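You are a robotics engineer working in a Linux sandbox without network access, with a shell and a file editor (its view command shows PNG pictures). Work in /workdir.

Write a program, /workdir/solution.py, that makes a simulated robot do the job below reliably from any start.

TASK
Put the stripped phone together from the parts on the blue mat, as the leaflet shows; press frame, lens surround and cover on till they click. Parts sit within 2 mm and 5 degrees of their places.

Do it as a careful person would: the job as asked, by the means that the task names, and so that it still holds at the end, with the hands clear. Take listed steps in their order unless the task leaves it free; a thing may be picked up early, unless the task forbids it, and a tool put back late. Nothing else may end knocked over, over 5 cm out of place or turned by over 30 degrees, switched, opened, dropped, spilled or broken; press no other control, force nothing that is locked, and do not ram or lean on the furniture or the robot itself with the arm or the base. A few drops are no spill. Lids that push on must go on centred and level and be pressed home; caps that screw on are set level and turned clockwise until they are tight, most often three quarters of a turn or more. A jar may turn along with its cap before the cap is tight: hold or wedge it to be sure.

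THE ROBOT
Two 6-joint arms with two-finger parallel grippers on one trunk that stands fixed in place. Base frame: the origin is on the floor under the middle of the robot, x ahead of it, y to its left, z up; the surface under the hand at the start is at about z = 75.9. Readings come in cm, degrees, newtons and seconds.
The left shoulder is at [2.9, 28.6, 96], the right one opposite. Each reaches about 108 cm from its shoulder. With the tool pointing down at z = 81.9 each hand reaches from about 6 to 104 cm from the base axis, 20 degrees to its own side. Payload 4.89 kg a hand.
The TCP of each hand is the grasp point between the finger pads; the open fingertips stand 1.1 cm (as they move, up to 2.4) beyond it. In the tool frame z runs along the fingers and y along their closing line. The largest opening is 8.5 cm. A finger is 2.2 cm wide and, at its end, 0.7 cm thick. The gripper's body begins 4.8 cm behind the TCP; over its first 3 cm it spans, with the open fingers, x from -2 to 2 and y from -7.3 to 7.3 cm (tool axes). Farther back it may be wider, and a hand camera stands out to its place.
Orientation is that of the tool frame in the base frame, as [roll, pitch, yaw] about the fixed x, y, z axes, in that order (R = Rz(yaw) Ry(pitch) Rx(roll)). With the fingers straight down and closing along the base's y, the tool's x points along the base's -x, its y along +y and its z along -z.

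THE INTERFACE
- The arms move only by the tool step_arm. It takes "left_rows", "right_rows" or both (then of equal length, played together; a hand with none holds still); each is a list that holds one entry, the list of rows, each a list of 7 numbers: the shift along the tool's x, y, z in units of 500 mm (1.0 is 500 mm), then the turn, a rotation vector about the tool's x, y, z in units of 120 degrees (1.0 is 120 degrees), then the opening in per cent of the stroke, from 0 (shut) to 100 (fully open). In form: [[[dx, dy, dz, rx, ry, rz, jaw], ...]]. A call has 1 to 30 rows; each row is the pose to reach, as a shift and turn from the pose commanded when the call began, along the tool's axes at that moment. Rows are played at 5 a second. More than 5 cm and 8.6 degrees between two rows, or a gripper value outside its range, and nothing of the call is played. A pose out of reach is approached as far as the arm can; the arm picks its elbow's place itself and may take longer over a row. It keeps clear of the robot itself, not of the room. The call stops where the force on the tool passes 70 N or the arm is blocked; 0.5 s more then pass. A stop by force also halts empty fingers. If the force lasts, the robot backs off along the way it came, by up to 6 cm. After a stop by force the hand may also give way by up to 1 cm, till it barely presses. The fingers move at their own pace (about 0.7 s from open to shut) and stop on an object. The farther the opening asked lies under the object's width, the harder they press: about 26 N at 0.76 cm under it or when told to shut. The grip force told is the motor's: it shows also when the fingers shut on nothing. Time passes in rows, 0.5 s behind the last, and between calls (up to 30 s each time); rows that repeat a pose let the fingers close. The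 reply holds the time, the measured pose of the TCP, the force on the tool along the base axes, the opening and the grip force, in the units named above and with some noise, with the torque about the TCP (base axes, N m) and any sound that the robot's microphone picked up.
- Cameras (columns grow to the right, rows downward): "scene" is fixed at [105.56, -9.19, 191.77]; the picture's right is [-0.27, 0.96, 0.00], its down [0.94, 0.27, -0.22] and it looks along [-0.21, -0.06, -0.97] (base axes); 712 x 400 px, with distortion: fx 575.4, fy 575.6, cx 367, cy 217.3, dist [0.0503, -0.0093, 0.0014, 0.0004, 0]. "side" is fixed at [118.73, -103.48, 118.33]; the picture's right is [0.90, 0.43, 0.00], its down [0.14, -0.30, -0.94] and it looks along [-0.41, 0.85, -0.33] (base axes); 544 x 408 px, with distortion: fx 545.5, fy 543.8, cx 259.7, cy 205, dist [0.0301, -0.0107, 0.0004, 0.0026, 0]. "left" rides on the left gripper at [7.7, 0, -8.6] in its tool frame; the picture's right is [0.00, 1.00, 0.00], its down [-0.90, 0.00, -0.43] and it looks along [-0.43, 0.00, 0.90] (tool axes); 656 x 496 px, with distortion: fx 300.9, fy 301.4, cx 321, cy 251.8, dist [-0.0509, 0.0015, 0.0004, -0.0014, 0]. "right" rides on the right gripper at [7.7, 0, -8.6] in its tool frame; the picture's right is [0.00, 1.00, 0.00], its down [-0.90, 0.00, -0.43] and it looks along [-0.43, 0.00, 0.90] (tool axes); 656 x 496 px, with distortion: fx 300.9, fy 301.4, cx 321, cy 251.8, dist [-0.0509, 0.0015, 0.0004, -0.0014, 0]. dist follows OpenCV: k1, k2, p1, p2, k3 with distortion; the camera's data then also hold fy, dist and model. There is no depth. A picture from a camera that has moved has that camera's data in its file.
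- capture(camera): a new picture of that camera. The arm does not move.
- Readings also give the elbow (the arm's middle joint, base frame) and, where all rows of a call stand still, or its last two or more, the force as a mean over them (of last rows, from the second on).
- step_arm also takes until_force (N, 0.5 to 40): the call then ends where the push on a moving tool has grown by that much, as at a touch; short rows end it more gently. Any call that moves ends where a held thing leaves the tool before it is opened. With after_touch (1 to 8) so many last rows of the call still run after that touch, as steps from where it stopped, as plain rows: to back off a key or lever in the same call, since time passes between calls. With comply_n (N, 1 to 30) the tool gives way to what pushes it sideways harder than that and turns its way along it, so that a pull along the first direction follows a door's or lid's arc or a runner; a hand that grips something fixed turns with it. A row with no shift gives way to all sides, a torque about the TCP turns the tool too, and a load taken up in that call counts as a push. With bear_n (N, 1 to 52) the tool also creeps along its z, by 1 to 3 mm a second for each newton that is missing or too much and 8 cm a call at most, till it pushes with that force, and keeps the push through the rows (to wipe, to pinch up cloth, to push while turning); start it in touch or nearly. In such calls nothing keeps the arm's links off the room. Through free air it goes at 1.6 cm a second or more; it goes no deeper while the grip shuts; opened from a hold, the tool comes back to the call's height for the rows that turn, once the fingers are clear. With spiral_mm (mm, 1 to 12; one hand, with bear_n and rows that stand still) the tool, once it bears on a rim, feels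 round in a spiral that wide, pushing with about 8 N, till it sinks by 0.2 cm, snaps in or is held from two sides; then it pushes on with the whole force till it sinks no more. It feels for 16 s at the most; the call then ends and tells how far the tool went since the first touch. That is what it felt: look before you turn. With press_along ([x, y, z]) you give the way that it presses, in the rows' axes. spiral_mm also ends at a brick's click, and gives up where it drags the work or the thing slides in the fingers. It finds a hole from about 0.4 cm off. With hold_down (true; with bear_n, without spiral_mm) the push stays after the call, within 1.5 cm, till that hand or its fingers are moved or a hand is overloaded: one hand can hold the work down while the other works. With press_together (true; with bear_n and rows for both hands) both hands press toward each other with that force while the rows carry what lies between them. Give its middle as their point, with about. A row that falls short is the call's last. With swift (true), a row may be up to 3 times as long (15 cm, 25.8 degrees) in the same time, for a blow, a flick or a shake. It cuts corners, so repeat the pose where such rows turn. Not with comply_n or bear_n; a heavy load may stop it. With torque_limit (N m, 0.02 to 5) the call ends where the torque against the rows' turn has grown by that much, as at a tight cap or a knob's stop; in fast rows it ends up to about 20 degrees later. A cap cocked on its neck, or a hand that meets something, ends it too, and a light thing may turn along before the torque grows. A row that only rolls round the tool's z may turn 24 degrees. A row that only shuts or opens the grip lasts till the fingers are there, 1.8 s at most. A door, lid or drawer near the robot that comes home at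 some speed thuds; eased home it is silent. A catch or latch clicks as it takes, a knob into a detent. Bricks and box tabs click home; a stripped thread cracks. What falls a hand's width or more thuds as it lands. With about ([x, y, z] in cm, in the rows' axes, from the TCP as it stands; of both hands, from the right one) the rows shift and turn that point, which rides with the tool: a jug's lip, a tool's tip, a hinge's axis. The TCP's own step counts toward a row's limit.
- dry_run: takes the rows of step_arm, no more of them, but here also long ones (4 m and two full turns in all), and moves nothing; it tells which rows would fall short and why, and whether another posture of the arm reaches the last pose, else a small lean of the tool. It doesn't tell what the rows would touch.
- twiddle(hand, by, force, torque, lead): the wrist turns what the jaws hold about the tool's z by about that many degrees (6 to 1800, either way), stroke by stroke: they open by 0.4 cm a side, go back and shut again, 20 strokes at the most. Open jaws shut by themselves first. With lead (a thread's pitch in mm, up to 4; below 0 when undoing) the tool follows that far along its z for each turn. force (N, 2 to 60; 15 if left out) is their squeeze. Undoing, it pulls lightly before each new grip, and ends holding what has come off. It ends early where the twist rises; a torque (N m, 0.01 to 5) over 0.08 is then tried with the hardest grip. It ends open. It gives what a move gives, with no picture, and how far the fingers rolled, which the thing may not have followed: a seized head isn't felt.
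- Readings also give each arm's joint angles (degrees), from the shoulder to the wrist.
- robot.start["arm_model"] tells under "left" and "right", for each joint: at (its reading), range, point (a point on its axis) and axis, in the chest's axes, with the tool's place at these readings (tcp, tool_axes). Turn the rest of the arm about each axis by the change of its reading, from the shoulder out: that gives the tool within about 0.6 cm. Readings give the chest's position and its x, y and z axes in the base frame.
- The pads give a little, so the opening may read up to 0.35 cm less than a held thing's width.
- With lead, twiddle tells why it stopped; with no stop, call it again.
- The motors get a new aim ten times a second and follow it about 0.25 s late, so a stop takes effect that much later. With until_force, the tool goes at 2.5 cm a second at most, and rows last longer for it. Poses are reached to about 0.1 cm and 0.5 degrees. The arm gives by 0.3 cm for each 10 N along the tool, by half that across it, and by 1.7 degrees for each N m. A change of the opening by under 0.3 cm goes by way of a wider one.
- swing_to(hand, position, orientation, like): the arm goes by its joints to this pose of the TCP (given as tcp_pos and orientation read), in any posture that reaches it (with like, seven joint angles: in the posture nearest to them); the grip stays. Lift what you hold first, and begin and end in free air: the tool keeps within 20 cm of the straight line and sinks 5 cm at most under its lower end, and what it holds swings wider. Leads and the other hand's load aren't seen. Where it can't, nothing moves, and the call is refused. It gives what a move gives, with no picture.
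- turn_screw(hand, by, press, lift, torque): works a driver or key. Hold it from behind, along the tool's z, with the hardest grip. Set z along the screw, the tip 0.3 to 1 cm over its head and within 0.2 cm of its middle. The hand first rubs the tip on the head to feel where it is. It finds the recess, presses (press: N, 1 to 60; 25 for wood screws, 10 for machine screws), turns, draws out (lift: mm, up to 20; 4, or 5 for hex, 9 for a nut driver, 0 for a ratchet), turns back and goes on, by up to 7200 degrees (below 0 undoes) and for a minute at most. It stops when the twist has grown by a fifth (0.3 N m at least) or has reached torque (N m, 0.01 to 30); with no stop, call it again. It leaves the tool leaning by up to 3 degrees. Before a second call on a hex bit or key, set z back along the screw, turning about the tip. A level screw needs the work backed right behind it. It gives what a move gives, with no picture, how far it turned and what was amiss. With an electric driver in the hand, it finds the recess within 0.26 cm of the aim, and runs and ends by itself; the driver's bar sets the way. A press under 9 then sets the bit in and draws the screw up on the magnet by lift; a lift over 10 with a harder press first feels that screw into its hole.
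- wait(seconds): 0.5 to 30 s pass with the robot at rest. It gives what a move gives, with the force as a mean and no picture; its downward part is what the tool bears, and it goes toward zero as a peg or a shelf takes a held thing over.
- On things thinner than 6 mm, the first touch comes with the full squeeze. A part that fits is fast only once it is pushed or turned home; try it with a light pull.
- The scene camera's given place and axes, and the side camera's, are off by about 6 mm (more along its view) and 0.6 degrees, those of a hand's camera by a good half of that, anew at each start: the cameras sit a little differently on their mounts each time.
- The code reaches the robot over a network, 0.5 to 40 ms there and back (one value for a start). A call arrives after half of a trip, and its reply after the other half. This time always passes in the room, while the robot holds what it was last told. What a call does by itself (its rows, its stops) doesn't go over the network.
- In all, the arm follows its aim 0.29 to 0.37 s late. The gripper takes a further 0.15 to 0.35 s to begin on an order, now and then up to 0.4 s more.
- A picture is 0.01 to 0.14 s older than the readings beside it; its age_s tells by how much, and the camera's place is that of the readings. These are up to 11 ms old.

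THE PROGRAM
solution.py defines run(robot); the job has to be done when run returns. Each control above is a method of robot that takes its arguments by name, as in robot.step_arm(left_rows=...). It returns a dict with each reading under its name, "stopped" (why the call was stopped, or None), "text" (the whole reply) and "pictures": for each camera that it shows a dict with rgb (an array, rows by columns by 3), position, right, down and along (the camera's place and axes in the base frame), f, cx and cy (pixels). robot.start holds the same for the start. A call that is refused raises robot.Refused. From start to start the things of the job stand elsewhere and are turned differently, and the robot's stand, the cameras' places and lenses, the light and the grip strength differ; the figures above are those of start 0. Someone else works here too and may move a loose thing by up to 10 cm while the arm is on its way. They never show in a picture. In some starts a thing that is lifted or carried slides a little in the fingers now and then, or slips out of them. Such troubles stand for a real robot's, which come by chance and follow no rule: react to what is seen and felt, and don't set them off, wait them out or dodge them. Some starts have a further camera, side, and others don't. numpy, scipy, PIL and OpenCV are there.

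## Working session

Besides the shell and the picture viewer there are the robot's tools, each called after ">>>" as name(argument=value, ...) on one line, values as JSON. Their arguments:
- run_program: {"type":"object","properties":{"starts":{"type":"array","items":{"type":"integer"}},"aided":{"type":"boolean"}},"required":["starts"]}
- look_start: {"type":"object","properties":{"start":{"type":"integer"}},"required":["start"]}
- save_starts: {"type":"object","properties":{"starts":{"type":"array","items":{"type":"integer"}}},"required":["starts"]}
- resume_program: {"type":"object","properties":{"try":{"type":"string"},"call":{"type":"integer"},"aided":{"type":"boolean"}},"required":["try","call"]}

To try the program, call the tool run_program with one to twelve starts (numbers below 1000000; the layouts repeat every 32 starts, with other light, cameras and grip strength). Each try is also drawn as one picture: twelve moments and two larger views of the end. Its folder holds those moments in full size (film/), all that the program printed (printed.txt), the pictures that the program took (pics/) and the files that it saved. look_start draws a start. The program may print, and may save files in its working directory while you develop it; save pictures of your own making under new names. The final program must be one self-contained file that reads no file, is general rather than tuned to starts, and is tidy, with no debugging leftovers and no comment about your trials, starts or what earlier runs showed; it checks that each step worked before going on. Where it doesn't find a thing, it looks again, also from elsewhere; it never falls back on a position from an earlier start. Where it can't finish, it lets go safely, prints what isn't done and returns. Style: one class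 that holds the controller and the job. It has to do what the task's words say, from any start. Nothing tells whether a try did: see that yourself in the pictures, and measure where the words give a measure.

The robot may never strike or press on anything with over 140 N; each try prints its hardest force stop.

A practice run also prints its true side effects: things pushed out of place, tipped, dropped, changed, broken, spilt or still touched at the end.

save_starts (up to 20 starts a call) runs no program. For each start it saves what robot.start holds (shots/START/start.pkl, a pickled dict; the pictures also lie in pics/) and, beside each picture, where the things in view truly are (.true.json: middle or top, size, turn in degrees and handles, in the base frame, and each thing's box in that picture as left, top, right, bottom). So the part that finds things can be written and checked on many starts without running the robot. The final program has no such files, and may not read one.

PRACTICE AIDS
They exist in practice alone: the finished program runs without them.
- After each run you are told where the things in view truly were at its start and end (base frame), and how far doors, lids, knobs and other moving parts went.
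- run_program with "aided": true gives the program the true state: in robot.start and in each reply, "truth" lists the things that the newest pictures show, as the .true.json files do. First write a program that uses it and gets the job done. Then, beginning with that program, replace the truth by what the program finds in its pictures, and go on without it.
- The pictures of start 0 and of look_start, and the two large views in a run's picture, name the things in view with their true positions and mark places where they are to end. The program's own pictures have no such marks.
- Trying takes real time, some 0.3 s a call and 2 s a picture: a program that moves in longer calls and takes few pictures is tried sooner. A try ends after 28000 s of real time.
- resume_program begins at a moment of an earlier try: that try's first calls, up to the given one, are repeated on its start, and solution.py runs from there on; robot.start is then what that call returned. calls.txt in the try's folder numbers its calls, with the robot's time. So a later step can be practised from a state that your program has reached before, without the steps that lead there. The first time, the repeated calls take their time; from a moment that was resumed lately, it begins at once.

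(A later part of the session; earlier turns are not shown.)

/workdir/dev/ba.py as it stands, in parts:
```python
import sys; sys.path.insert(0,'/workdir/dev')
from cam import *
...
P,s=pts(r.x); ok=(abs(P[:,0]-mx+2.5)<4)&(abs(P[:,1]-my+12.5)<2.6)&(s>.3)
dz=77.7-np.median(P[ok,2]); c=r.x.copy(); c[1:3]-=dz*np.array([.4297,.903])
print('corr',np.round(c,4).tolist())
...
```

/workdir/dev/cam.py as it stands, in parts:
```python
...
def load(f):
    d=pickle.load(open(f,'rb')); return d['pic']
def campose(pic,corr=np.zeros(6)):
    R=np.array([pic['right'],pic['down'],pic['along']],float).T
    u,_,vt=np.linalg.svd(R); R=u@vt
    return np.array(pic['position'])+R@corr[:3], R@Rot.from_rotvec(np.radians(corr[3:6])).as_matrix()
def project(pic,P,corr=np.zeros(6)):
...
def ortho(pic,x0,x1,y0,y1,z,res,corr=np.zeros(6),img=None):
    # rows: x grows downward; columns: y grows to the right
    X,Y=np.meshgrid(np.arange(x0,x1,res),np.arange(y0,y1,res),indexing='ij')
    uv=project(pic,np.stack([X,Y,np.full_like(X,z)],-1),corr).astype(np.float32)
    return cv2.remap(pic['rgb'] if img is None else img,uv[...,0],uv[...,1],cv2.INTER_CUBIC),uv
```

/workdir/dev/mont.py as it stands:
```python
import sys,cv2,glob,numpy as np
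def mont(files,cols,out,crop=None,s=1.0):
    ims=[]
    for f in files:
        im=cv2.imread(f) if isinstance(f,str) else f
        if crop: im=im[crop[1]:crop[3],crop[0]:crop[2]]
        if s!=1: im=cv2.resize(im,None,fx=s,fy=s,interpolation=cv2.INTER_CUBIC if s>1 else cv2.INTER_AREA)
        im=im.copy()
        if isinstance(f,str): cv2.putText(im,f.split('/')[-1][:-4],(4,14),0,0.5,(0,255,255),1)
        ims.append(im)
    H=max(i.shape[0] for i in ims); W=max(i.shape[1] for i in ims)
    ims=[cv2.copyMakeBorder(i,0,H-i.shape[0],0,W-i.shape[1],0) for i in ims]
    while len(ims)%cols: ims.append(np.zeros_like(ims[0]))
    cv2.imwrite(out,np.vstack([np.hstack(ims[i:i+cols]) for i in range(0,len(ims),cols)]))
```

```bash
cd /workdir; sed -i 's/np.array(\[.4297,.903\])/np.array([-.4297,.903])/' dev/ba.py; python3 dev/ba.py runs/005_start5 72.8 24 | tail -2
cat > dev/show.py <<'EOF'
import sys; sys.path.insert(0,'/workdir/dev')
from cam import *
from mont import mont
def grid(o,x0,y0,res,step=1.0):
    o=np.ascontiguousarray(o[:,:,::-1])
    H,W=o.shape[:2]
    for x in np.arange(np.ceil(x0/step)*step,x0+H*res,step):
        r=int(round((x-x0)/res)); cv2.line(o,(0,r),(12,r),(0,0,255),1); cv2.line(o,(W-12,r),(W,r),(0,0,255),1); cv2.putText(o,f'{x:g}',(13,r+4),0,.4,(0,255,255),1)
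    for y in np.arange(np.ceil(y0/step)*step,y0+W*res,step):
        c=int(round((y-y0)/res)); cv2.line(o,(c,0),(c,12),(0,0,255),1); cv2.line(o,(c,H-12),(c,H),(0,0,255),1); cv2.putText(o,f'{y:g}',(c-6,24),0,.4,(0,255,255),1)
    return o
def view(run,k,c,box,z,res,corr,gamma=1):
    p=load(glob.glob(f'{run}/v{k:03d}*.pkl')[0])
    o,_=ortho(p,c[0]+box[0],c[0]+box[1],c[1]+box[2],c[1]+box[3],z,res,corr)
    if gamma!=1: o=(255*(o/255.)**gamma).astype(np.uint8)
    o=grid(o,box[0],box[2],res)
    cv2.putText(o,f'{k} cam {np.round(campose(p,corr)[0]-[c[0],c[1],z],1)}',(40,o.shape[0]-16),0,.45,(0,255,0),1)
    return o
EOF
python3 -c "
import sys; sys.path.insert(0,'dev')
from show import *
corr=np.load('dev/corr5.npy'); R='runs/005_start5'; c=(72.8,24)
mont([view(R,k,c,(-9,-2.5,-4.8,4.8),78.4,.01,corr,.7) for k in (9,10,28,38)],2,'pics/a.png')
mont([view(R,k,c,(2.5,9,-4.8,4.8),78.4,.01,corr,.7) for k in (10,11,26,40)],2,'pics/b.png')
"
```

```text
corr [-0.0521, 0.2555, 0.4941, -0.2621, 0.1912, 0.231]
5/v000_a 332 0.3 | 5/v001_a 172 0.13 | 5/v002_a 142 0.16 | 5/v003_a 39 0.38 | 5/v004_a 380 0.26 | 5/v005_a 259 0.19 | 5/v006_a 195 0.24 | 5/v007_a 106 0.25 | 5/v008_a 444 0.29 | 5/v009_a 826 0.11 | 5/v010_a 552 0.11 | 5/v011_a 123 0.27 | 5/v012_b 456 0.12 | 5/v013_b 1087 0.13 | 5/v014_b 1012 0.11 | 5/v015_b 912 0.13 | 5/v016_b 1194 0.11 | 5/v017_b 765 0.14 | 5/v018_b 358 0.19 | 5/v019_b 265 0.17 | 5/v020_b 281 0.13 | v021_y90 188 0.19 | v022_y90 261 0.19 | v023_y90 168 0.18 | v024_y90 1186 0.13 | v025_y90 862 0.16 | v026_y90 80 0.43 | v027_y90 286 3.74 | v028_y90 212 0.3 | v029_y90 161 0.42 | v030_y90 84 0.2 | v031_y90 211 0.16 | v032_y90 286 0.2 | 033_y-90 230 0.19 | 034_y-90 138 0.22 | 035_y-90 68 0.25 | 036_y-90 150 0.5 | 037_y-90 202 0.29 | 038_y-90 240 0.76 | 039_y-90 58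 0.68 | 040_y-90 930 0.11 | 041_y-90 1099 0.1 | /v047_hi 440 0.18 | /v048_hi 555 0.18 | /v049_hi 169 0.24 | 
```

View /workdir/pics/a.png

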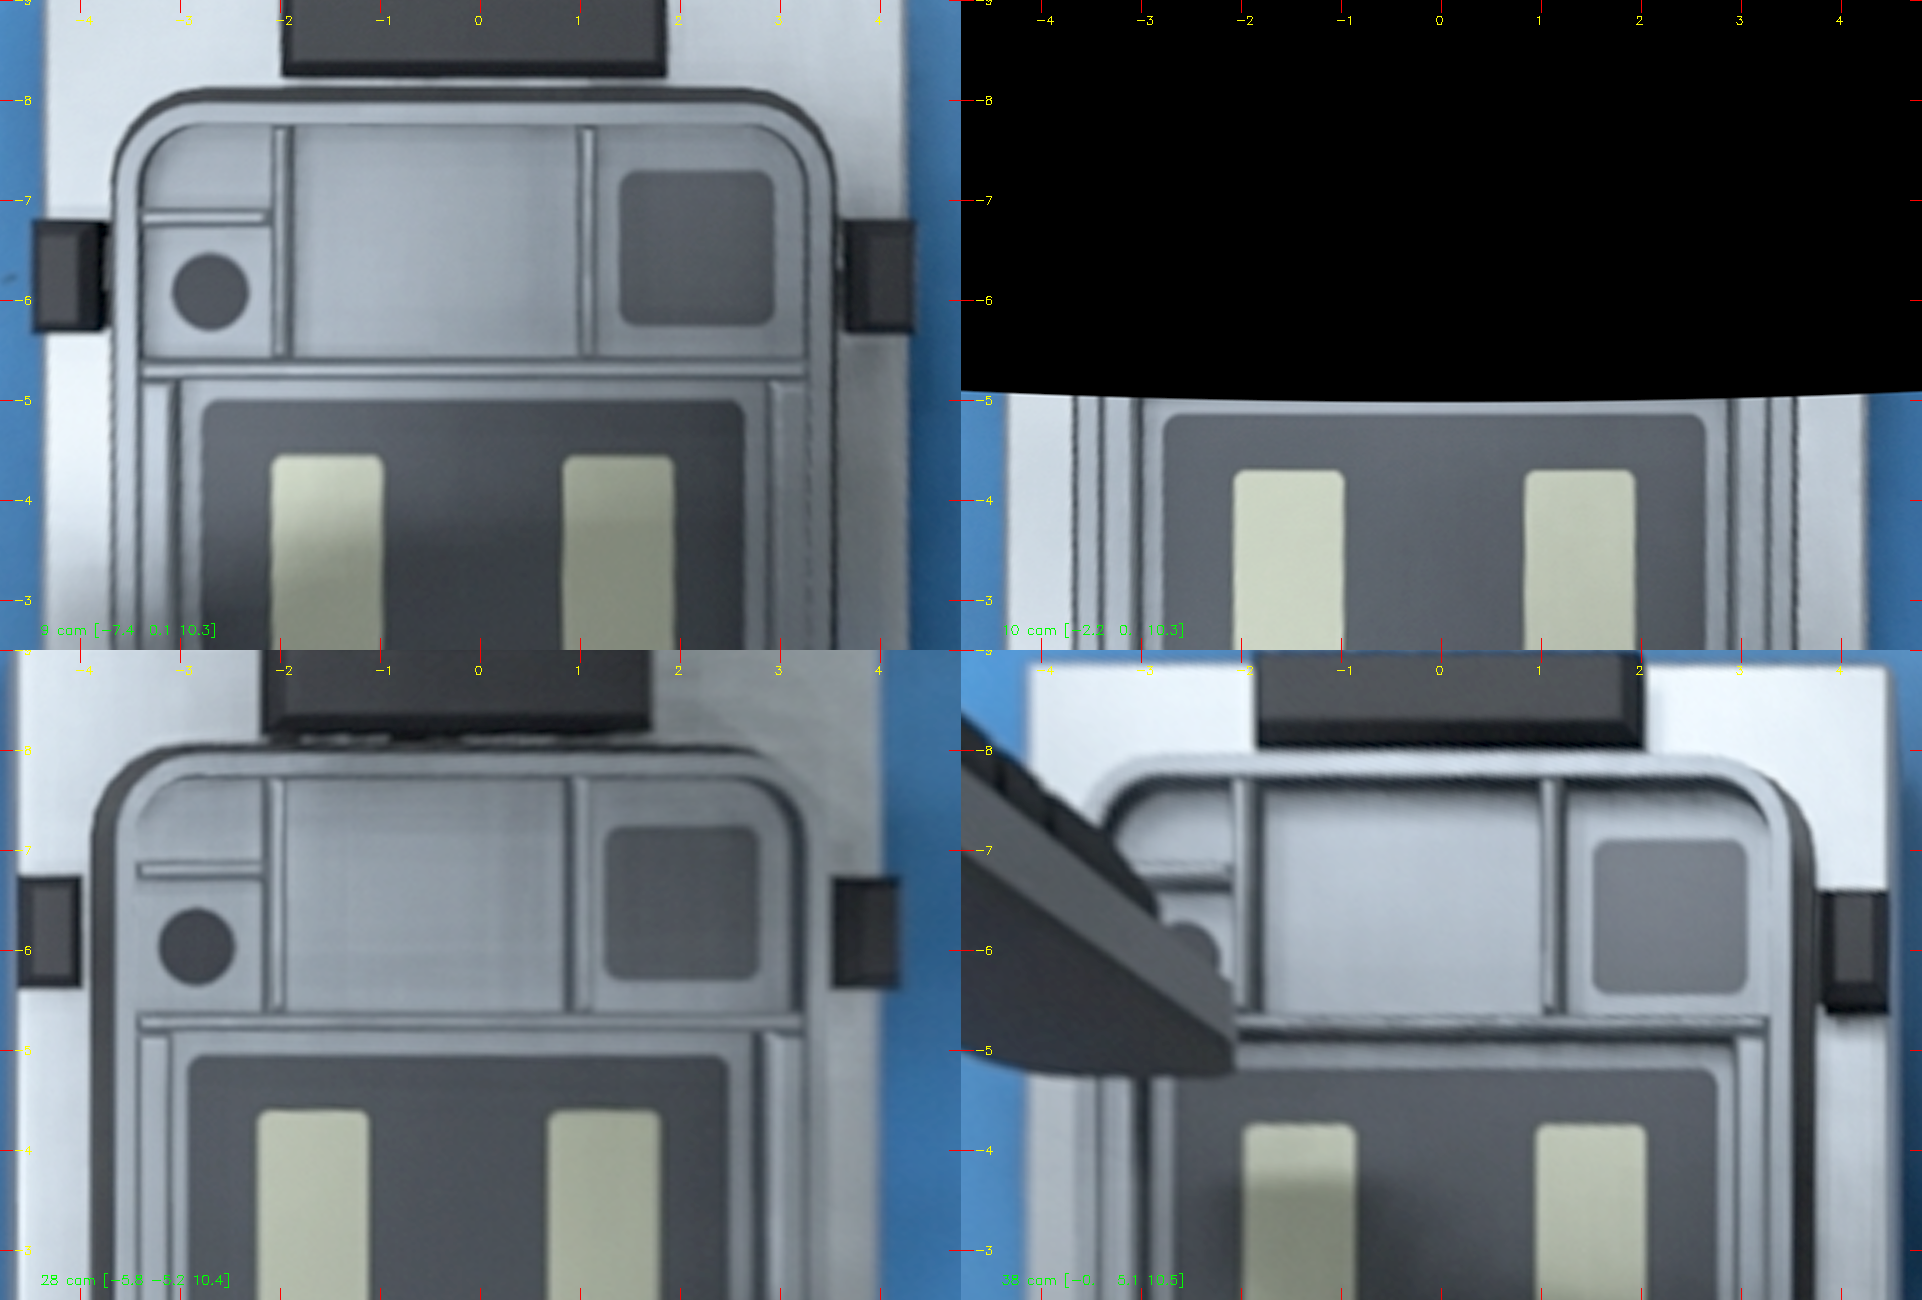

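```bash
cd /workdir; python3 -c "
import sys; sys.path.insert(0,'dev')
from show import *
corr=np.load('dev/corr5.npy'); R='runs/005_start5'; c=(72.8,24)
mont([view(R,k,c,(2.5,9,-4.8,4.8),78.4,.01,corr,.7) for k in (11,26)]+[view(R,k,(80.6,11),(-3.25,3.25,-4.8,4.8),77.6,.01,corr,.7) for k in (12,25)],2,'pics/b.png')
P=[((81.3,3.2),(17,16,21,41)),((81.3,-1.8),(18,19,21,41))]
import os
print([os.path.basename(f)[:-4] for f in sorted(glob.glob(R+'/v*.pkl'))][33:42])
L=[]
for c,ks in [((81.3,3.2),(17,21)),((81.3,-1.8),(18,21)),((75.3,3.2),(17,22)),((75.3,-2.3),(18,22)),((68.3,-2.3),(19,23)),((68.3,3.2),(16,23))]:
    L+=[view(R,k,c,(-2.2,2.2,-2.2,2.2),77.7,.01,corr,.7) for k in ks]
mont(L,4,'pics/c.png')
"
```

```text
['v033_y-90', 'v034_y-90', 'v035_y-90', 'v036_y-90', 'v037_y-90', 'v038_y-90', 'v039_y-90', 'v040_y-90', 'v041_y-90']
```

View /workdir/pics/b.png

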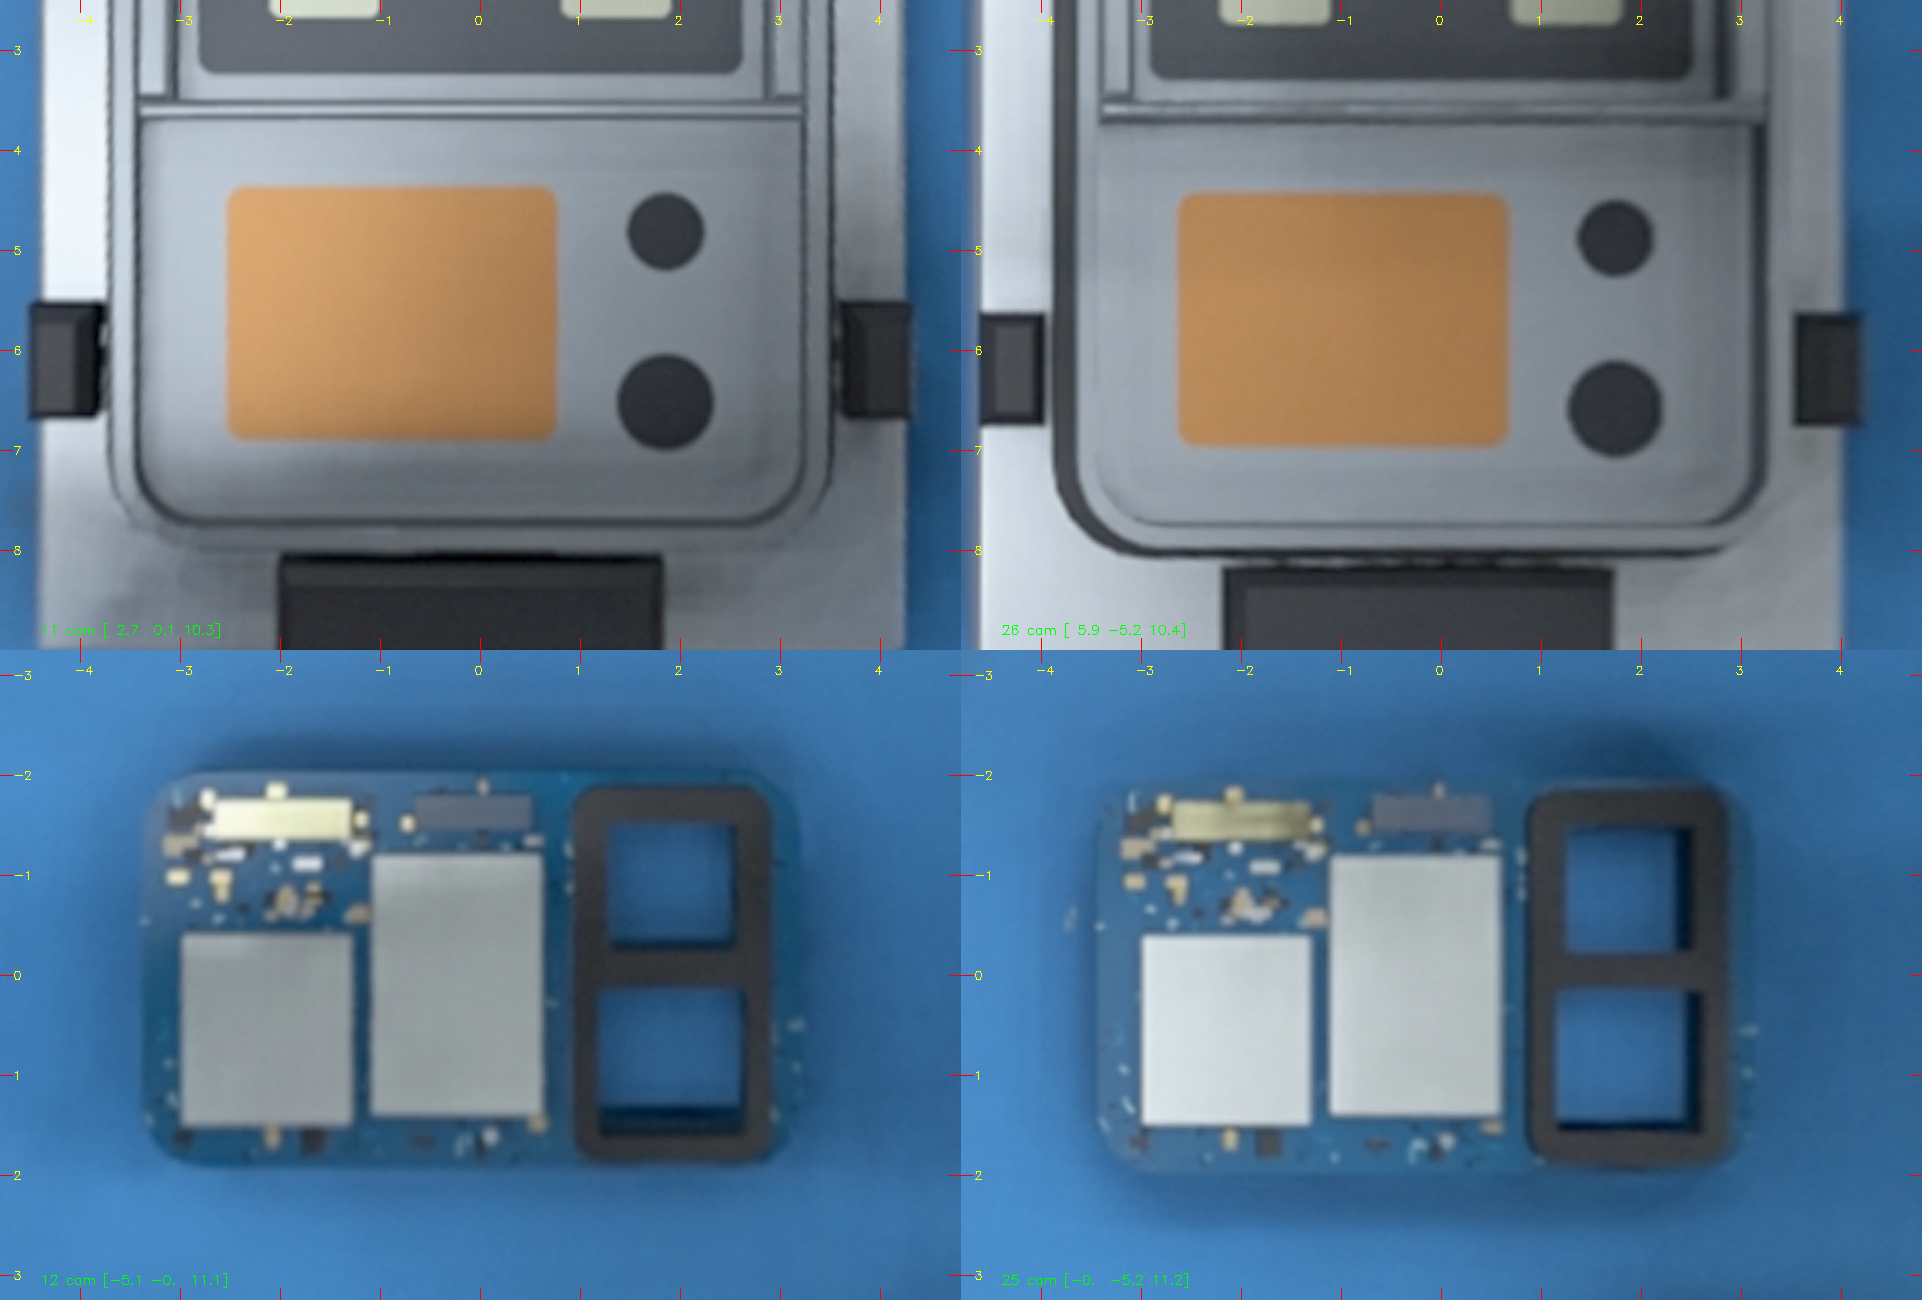

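View /workdir/pics/c.png

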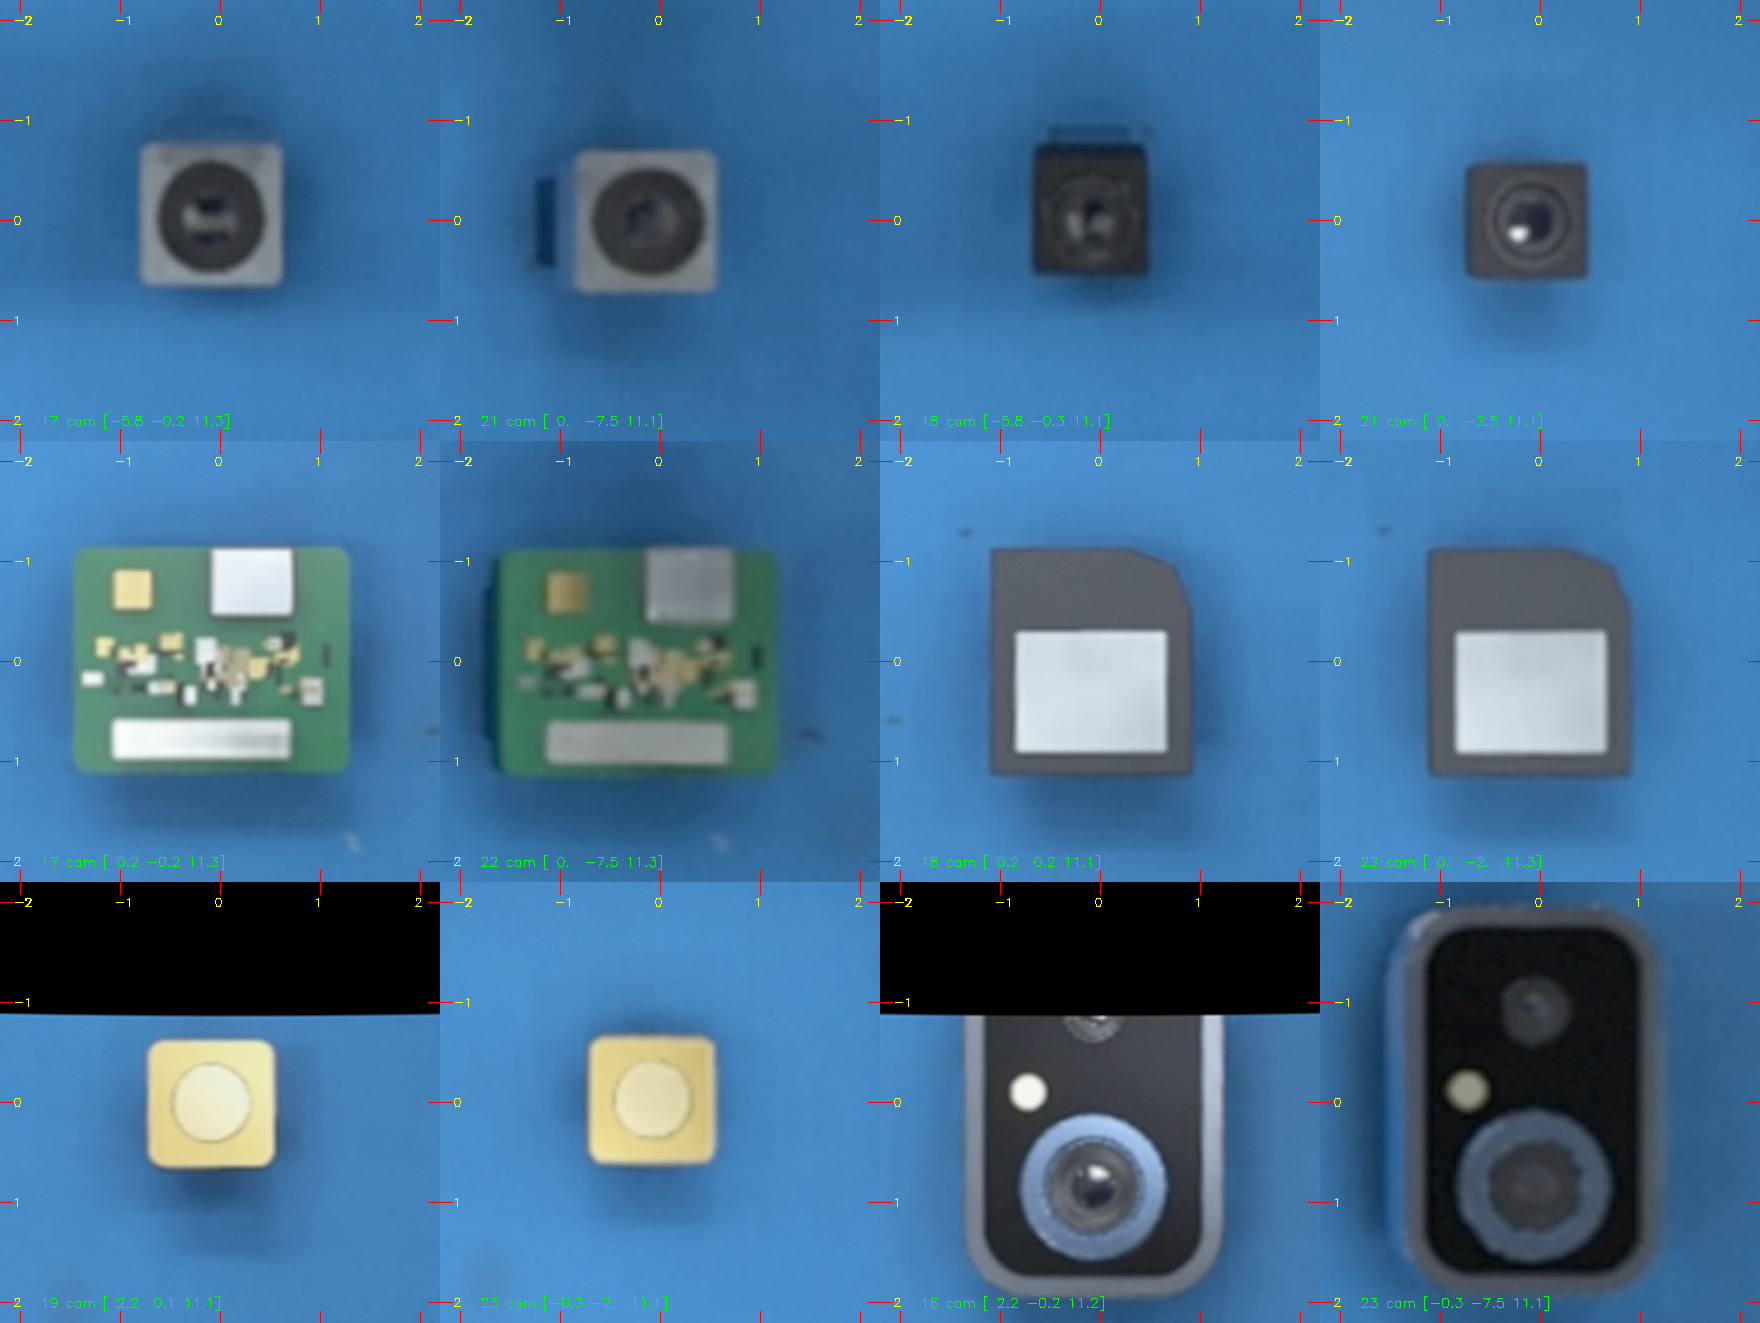

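```bash
cd /workdir; python3 -c "
import sys; sys.path.insert(0,'dev')
from show import *
corr=np.load('dev/corr5.npy'); R='runs/005_start5'; c=(72.8,36.71)
mont([view(R,5,c,(-9,-2.5,-4.8,4.8),77.9,.0125,corr,.7),view(R,29,c,(-9,-2.5,-4.8,4.8),77.9,.0125,corr,.7),view(R,7,c,(2.5,9,-4.8,4.8),77.9,.0125,corr,.7),view(R,30,c,(2.5,9,-4.8,4.8),77.9,.0125,corr,.7),view(R,3,(74.6,48.21),(2.5,9,-4.8,4.8),77.4,.0125,corr,.7),view(R,14,(70.3,11.41),(-5,5,-6,6),77.7,.02,corr,.7)],2,'pics/b.png')
for f in sorted(glob.glob(R+'/v*.pkl'))[:24]:
    d=pickle.load(open(f,'rb')); print(f[-10:-4],d['last']['left_tcp_pos'],d.get('left_tcp_pos'),d['last']['left_orientation'],d['pic']['age_s'],d['pic']['right'])
print(d.keys()); print(d['text'])
"
```

```text
v000_a [67.66, 48.35, 80.52] None [-180.0, 0.0, -180.0] 0.034 [ 6.0e-04  1.0e+00 -1.2e-03]
v001_a [72.59, 48.25, 80.59] None [-180.0, 0.0, -180.0] 0.045 [ 5.e-04  1.e+00 -9.e-04]
v002_a [77.62, 48.38, 80.57] None [-180.0, 0.0, -180.0] 0.043 [ 6.e-04  1.e+00 -1.e-03]
v003_a [82.7, 48.36, 80.6] None [-180.0, 0.0, -180.0] 0.021 [ 9.0e-04  1.0e+00 -1.1e-03]
v004_a [67.71, 36.88, 80.77] None [-180.0, 0.0, -180.0] 0.035 [ 8.e-04  1.e+00 -9.e-04]
v005_a [72.87, 36.85, 80.75] None [-180.0, 0.0, -180.0] 0.023 [ 9.0e-04  1.0e+00 -1.1e-03]
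v006_a [77.88, 36.87, 80.68] None [-180.0, 0.0, -180.0] 0.044 [ 2.0e-04  1.0e+00 -1.2e-03]
v007_a [82.75, 36.83, 80.59] None [-180.0, 0.0, -180.0] 0.022 [ 6.0e-04  1.0e+00 -1.4e-03]
v008_a [67.59, 24.18, 80.38] None [-180.0, 0.0, -180.0] 0.023 [ 7.e-04  1.e+00 -9.e-04]
v009_a [72.7, 24.19, 80.47] None [-180.0, 0.0, -180.0] 0.034 [ 5.e-04  1.e+00 -1.e-03]
v010_a [77.87, 24.14, 80.44] None [-180.0, 0.0, -180.0] 0.032 [ 7.e-04  1.e+00 -7.e-04]
v011_a [82.75, 24.19, 80.51] None [-180.0, 0.0, -180.0] 0.02 [ 7.0e-04  1.0e+00 -1.3e-03]
v012_b [82.81, 11.1, 80.47] None [-180.0, 0.0, -180.0] 0.023 [ 4.e-04  1.e+00 -9.e-04]
v013_b [77.84, 11.5, 80.6] None [-180.0, 0.0, -180.0] 0.044 [ 3.0e-04  1.0e+00 -1.2e-03]
v014_b [72.79, 11.47, 80.63] None [-180.0, 0.0, -180.0] 0.022 [ 4.e-04  1.e+00 -1.e-03]
v015_b [70.75, 3.26, 80.58] None [-180.0, 0.0, -180.0] 0.021 [ 6.e-04  1.e+00 -1.e-03]
v016_b [77.76, 3.08, 80.69] None [-180.0, 0.0, -180.0] 0.042 [ 5.e-04  1.e+00 -8.e-04]
v017_b [82.73, 3.1, 80.73] None [-180.0, 0.0, -180.0] 0.02 [ 4.e-04  1.e+00 -1.e-03]
v018_b [82.79, -1.94, 80.59] None [-180.0, 0.0, -180.0] 0.041 [ 6.e-04  1.e+00 -9.e-04]
v019_b [77.72, -2.05, 80.57] None [-180.0, 0.0, -180.0] 0.019 [ 4.0e-04  1.0e+00 -1.3e-03]
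v020_b [70.74, -2.05, 80.54] None [-180.0, 0.0, -180.0] 0.05 [ 5.0e-04  1.0e+00 -1.1e-03]
21_y90 [81.27, 2.96, 80.61] None [-179.8, -0.1, -89.9] 0.027 [-1.     -0.0011 -0.0043]
22_y90 [75.32, 3.02, 80.72] None [-179.8, -0.1, -89.9] 0.025 [-1.0e+00 -7.0e-04 -4.4e-03]
23_y90 [68.0, 2.97, 80.55] None [-179.8, -0.1, -89.9] 0.036 [-1.0e+00 -8.0e-04 -4.1e-03]
dict_keys(['stopped', 'text', 'taken', 'truth', 'last', 'pic', 'cam'])
taken
```

View /workdir/pics/b.png

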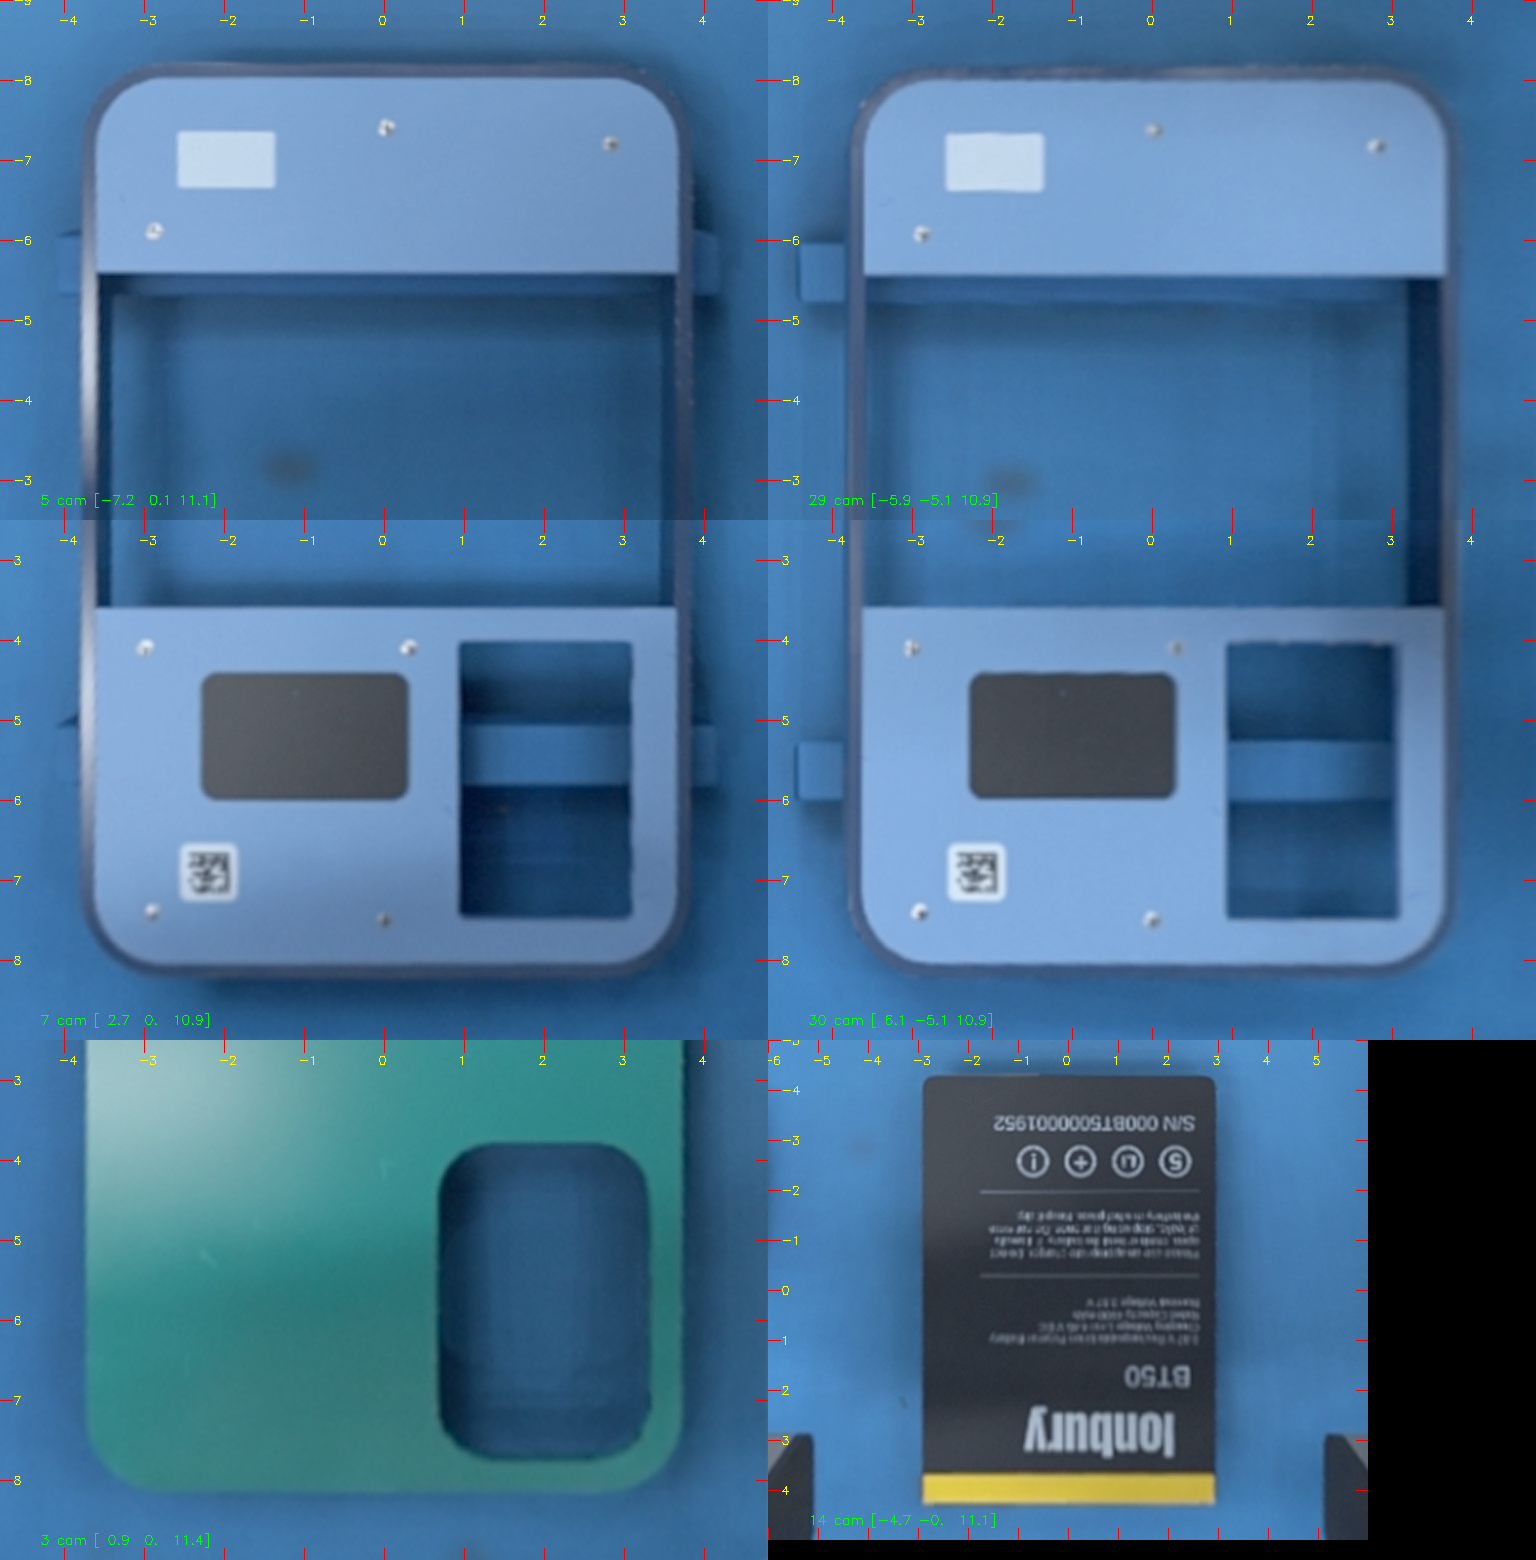

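```bash
cd /workdir; cat > dev/kin.py <<'EOF'
import numpy as np, json, glob, pickle
from scipy.spatial.transform import Rotation as Rot
DOWN = np.array([[-1.,0,0],[0,1,0],[0,0,-1]])
def Rz(a): return Rot.from_euler('z',a,degrees=True).as_matrix()
def Ry(a): return Rot.from_euler('y',a,degrees=True).as_matrix()
def Rx(a): return Rot.from_euler('x',a,degrees=True).as_matrix()
def truth(s):
    T={}
    for f in glob.glob(f'/workdir/shots/{s}/pics/*.true.json'):
        for t in json.load(open(f))['things']: T[t['name']]=t
    return T
def ik(h,p,R):
    sg=1 if h=='left' else -1
    B=np.array([6,42.*sg,96]); z=R[:,2]; W2=p-24.2*z; d=W2-B
    r=np.hypot(d[0],d[1]); psi=np.arctan2(d[1],d[0])+sg*np.arcsin(13.4/r)
    e=np.array([np.cos(psi),np.sin(psi),0]); n=np.array([np.sin(psi),-np.cos(psi),0])*sg  # toward the middle
    u=np.cross(n,z)*sg; u/=np.linalg.norm(u)
    W1=W2-10*u; F=W1-12.7*n; a,b=(F-B)@e,F[2]-96; L=np.hypot(a,b)
    slack=81.7-L
    if slack<0: return slack,None
    al=np.arccos((42.5**2+L*L-39.2**2)/(2*42.5*L))+np.arctan2(b,a)
    E=B+42.5*(np.cos(al)*e+[0,0,np.sin(al)])+.7*n
    caps=[(E,F,3.9),(F-2*n,W1,4.1),(W1-1*u,W2,4.1),(W2-2*z,p-13*z,4.1),(p-13*z,p-8.5*z,4.0),
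          (p-4*z-5.3*R[:,1],p-4*z+5.3*R[:,1],2.0),(p+R@[7.7,-1,-9.6],p+R@[7.7,1,-9.6],2.2)]
    return slack,caps
def leafpts(lf):
    R=Rz(lf['yaw']); c=np.array([*lf['centre'][:2],75.9])
    X,T=np.meshgrid(np.linspace(-21,21,22),np.linspace(0,1,14))
    P=np.stack([X,-9.65+13.8*T,26.5*T],-1).reshape(-1,3)
    return P@R.T+c
def clear(caps,P):
    m=1e9
    for a,b,r in caps:
        t=np.clip((P-a)@(b-a)/((b-a)@(b-a)),0,1); m=min(m,np.linalg.norm(P-a-t[:,None]*(b-a),axis=1).min()-r)
    return m
EOF
cat > /tmp/s.py <<'EOF'
import sys; sys.path.insert(0,'/workdir/dev')
from kin import *
from cam import *
for s in (0,9):
    d=pickle.load(open(f'/workdir/shots/{s}/start.pkl','rb')); P=leafpts(truth(s)['phone rebuild leaflet']); L=[]
    for c in ('scene','side','right'):
        im=d['pictures'][c]['rgb'][:,:,::-1].copy()
        for u in project(d['pictures'][c],P): cv2.circle(im,tuple(np.int32(u).tolist()),1,(0,0,255),-1)
        L.append(cv2.resize(im,(600,400)))
    cv2.imwrite(f'/workdir/pics/t{s}.png',np.hstack(L))
cv2.imwrite('/workdir/pics/a.png',np.vstack([cv2.imread(f'/workdir/pics/t{s}.png') for s in (0,9)]))
for s in range(32):
    if s==20: continue
    T=truth(s); P=leafpts(T['phone rebuild leaflet']); out=[]
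    for n in ['logic board','large camera','small camera','socket board','phone loudspeaker','vibration motor','phone battery','lens surround']:
        c=np.array(T[n]['centre']); best=[]
        for h in ('left','right'):
            for lean in range(0,66,5):
                ok=[]
                for yaw in (0,90,180,-90):
                    for sg in (1,-1):
                        R=Rz(yaw)@Ry(sg*lean)@DOWN
                        tip=c-R@[np.sign(R[2,0]*-1)*1.1*(lean>0),0,2.4]
                        sl,caps=ik(h,tip,R)
                        if sl>0.6 and min(min(a[2],b[2])-r for a,b,r in caps[1:])>78.3:
                            cl=clear(caps,P)
                            if cl>1.5: ok.append((cl,yaw,sg))
                if ok:
                    cl,yaw,sg=max(ok); z=(Rz(yaw)@Ry(sg*lean)@DOWN)[:,2]
                    best.append(f"{h[0].upper()}{lean}"+('' if lean==0 else ('+x' if z[0]>.01 else '-x' if z[0]<-.01 else '+y' if z[1]>0 else '-y'))); break
        out.append(('/'.join(best) or 'NONE').ljust(14))
    print(str(s).ljust(2),T['phone chassis']['centre'][:2],*out)
EOF
python3 /tmp/s.py | sort -k2
```

```text
7  [72.8, 14.0] L0/R0          L0/R20-y       L5+x/R30-y     L0/R10+x       L0/R10+x       L0/R0          L0/R0          L0/R0         
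5  [72.8, 24.0] L0/R0          L0             L0             L0/R20-y       L0/R20+x       L0/R0          L0/R0          L0/R0         
4  [72.8, 9.0] L0/R0          L5+x/R10-y     L15+x/R20-x    L0/R0          L0/R0          L0/R0          L0/R0          L0/R0         
3  [72.8, 9.0] L0/R0          L5+x/R20-y     L15+x/R15-x    L0/R10+x       L0/R10+x       L0/R0          L0/R0          L0/R0         
1  [77.8, 19.0] L0/R10+x       L0             L10+x          L0/R15+x       L0/R15+x       L0/R0          L0/R0          L0/R0         
6  [77.8, 19.0] L0/R30+x       L0             L10+x          L0/R20+x       L0/R20+x       L0/R0          L0/R0          L0/R0         
2  [77.8, 4.0] L10+x/R0       L30+x/R15-y    L45+x/R25+x    L15-y/R0       L25+x/R0       L10-y/R0       L0/R0          L0/R0         
8  [77.8, 9.0] L5-y/R0        L20+x/R15-y    L30+x/R25-y    L5-y/R0        L15-y/R0       L0/R0          L0/R0          L0/R0         
0  [77.8, 9.0] L5-y/R0        L20+x/R15-y    L30+x/R25-y    L5-y/R5+x      L15-y/R5+x     L0/R0          L0/R0          L0/R0         
9  [82.8, 19.0] L5-y/R20+x     L15+x/R35+x    L20+x/R40+x    L0/R10+x       L10-y/R10+x    L0/R0          L0/R0          L0/R0         
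19 [72.8, 19.0] L0/R0          L0/R20-y       L0/R35-y       L0/R15+x       L0/R15+x       L0/R0          L0/R0          L0/R0         
27 [72.8, 24.0] L0/R0          L0             L0             L0/R15+x       L0/R15+x       L0/R0          L0/R0          L0/R0         
31 [72.8, 4.0] L0/R0          L15+x/R20-y    L25+x/R20-x    L0/R0          L15-y/R0       L0/R0          L0/R0          L0/R0         
21 [77.8, 19.0] L0/R10+x       L0             L10+x          L0/R15+x       L0/R15+x       L0/R0          L0/R0          L0/R0         
26 [77.8, 19.0] L0/R10+x       L0/R10-y       L10+x/R20-y    L0/R10-y       L0/R15+x       L0/R0          L0/R0          L0/R0         
23 [77.8, 19.0] L0/R25+x       L0             L10+x          L0/R15+x       L0/R15+x       L0/R0          L0/R0          L0/R0         
12 [77.8, 24.0] L0/R15+x       L0             L0             L0/R10+x       L0/R15+x       L0/R0          L0/R0          L0/R0         
24 [77.8, 24.0] L0/R20+x       L0             L0             L0/R15+x       L0/R15+x       L0/R0          L0/R0          L0/R0         
13 [77.8, 24.0] L0/R25+x       L0             L0             L0/R15+x       L0/R20+x       L0/R0          L0/R0          L0/R0         
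11 [77.8, 9.0] L5-y/R0        L20+x/R10-y    L30+x/R20-y    L5-y/R0        L15-y/R0       L0/R0          L0/R0          L0/R0         
29 [77.8, 9.0] L5-y/R0        L20+x/R20-y    L30+x/R20+x    L5-y/R0        L15-y/R0       L0/R0          L0/R0          L0/R0         
15 [77.8, 9.0] L5-y/R0        L20+x/R20-y    L30+x/R30-y    L5-y/R5+x      L15-y/R5+x     L0/R0          L0/R0          L0/R0         
28 [82.8, 14.0] L10+x/R15+x    L20+x          L30+x          L10-y/R10+x    L15+x/R10+x    L0/R0          L0/R0          L0/R0         
14 [82.8, 14.0] L10+x/R15+x    L20+x/R30+x    L30+x/R30+x    L10-y/R0       L15+x/R5+x     L0/R0          L0/R0          L0/R0         
30 [82.8, 14.0] L10+x/R15+x    L20+x/R35+x    L30+x/R35+x    L10-y/R10+x    L15+x/R10+x    L0/R0          L0/R0          L0/R0         
16 [82.8, 14.0] L10+x/R15+x    L20+x/R35+x    L30+x/R40+x    L10-y/R10-y    L15+x/R10+x    L0/R0          L0/R0          L0/R0         
17 [82.8, 24.0] L0/R30+x       L10+x          L15+x          L0/R15+x       L0/R15+x       L0/R0          L0/R0          L0/R0         
18 [82.8, 24.0] L0/R30+x       L10+x          L15+x          L0/R15+x       L0/R15+x       L0/R0          L0/R0          L0/R0         
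25 [82.8, 4.0] L25+x/R0       L45+x/R20-y    R25+x          L25+x/R0       L40+x/R0       L20-y/R0       L0/R0          L10-y/R0      
10 [82.8, 9.0] L15+x/R5+x     L30+x/R25+x    L45+x/R25+x    L15+x/R0       L25+x/R0       L10-y/R0       L0/R0          L0/R0         
22 [82.8, 9.0] L15+x/R5+x     L30+x/R25+x    L45+x/R25+x    L15+x/R0       L25+x/R0       L10-y/R0       L0/R0          L0/R0         
```

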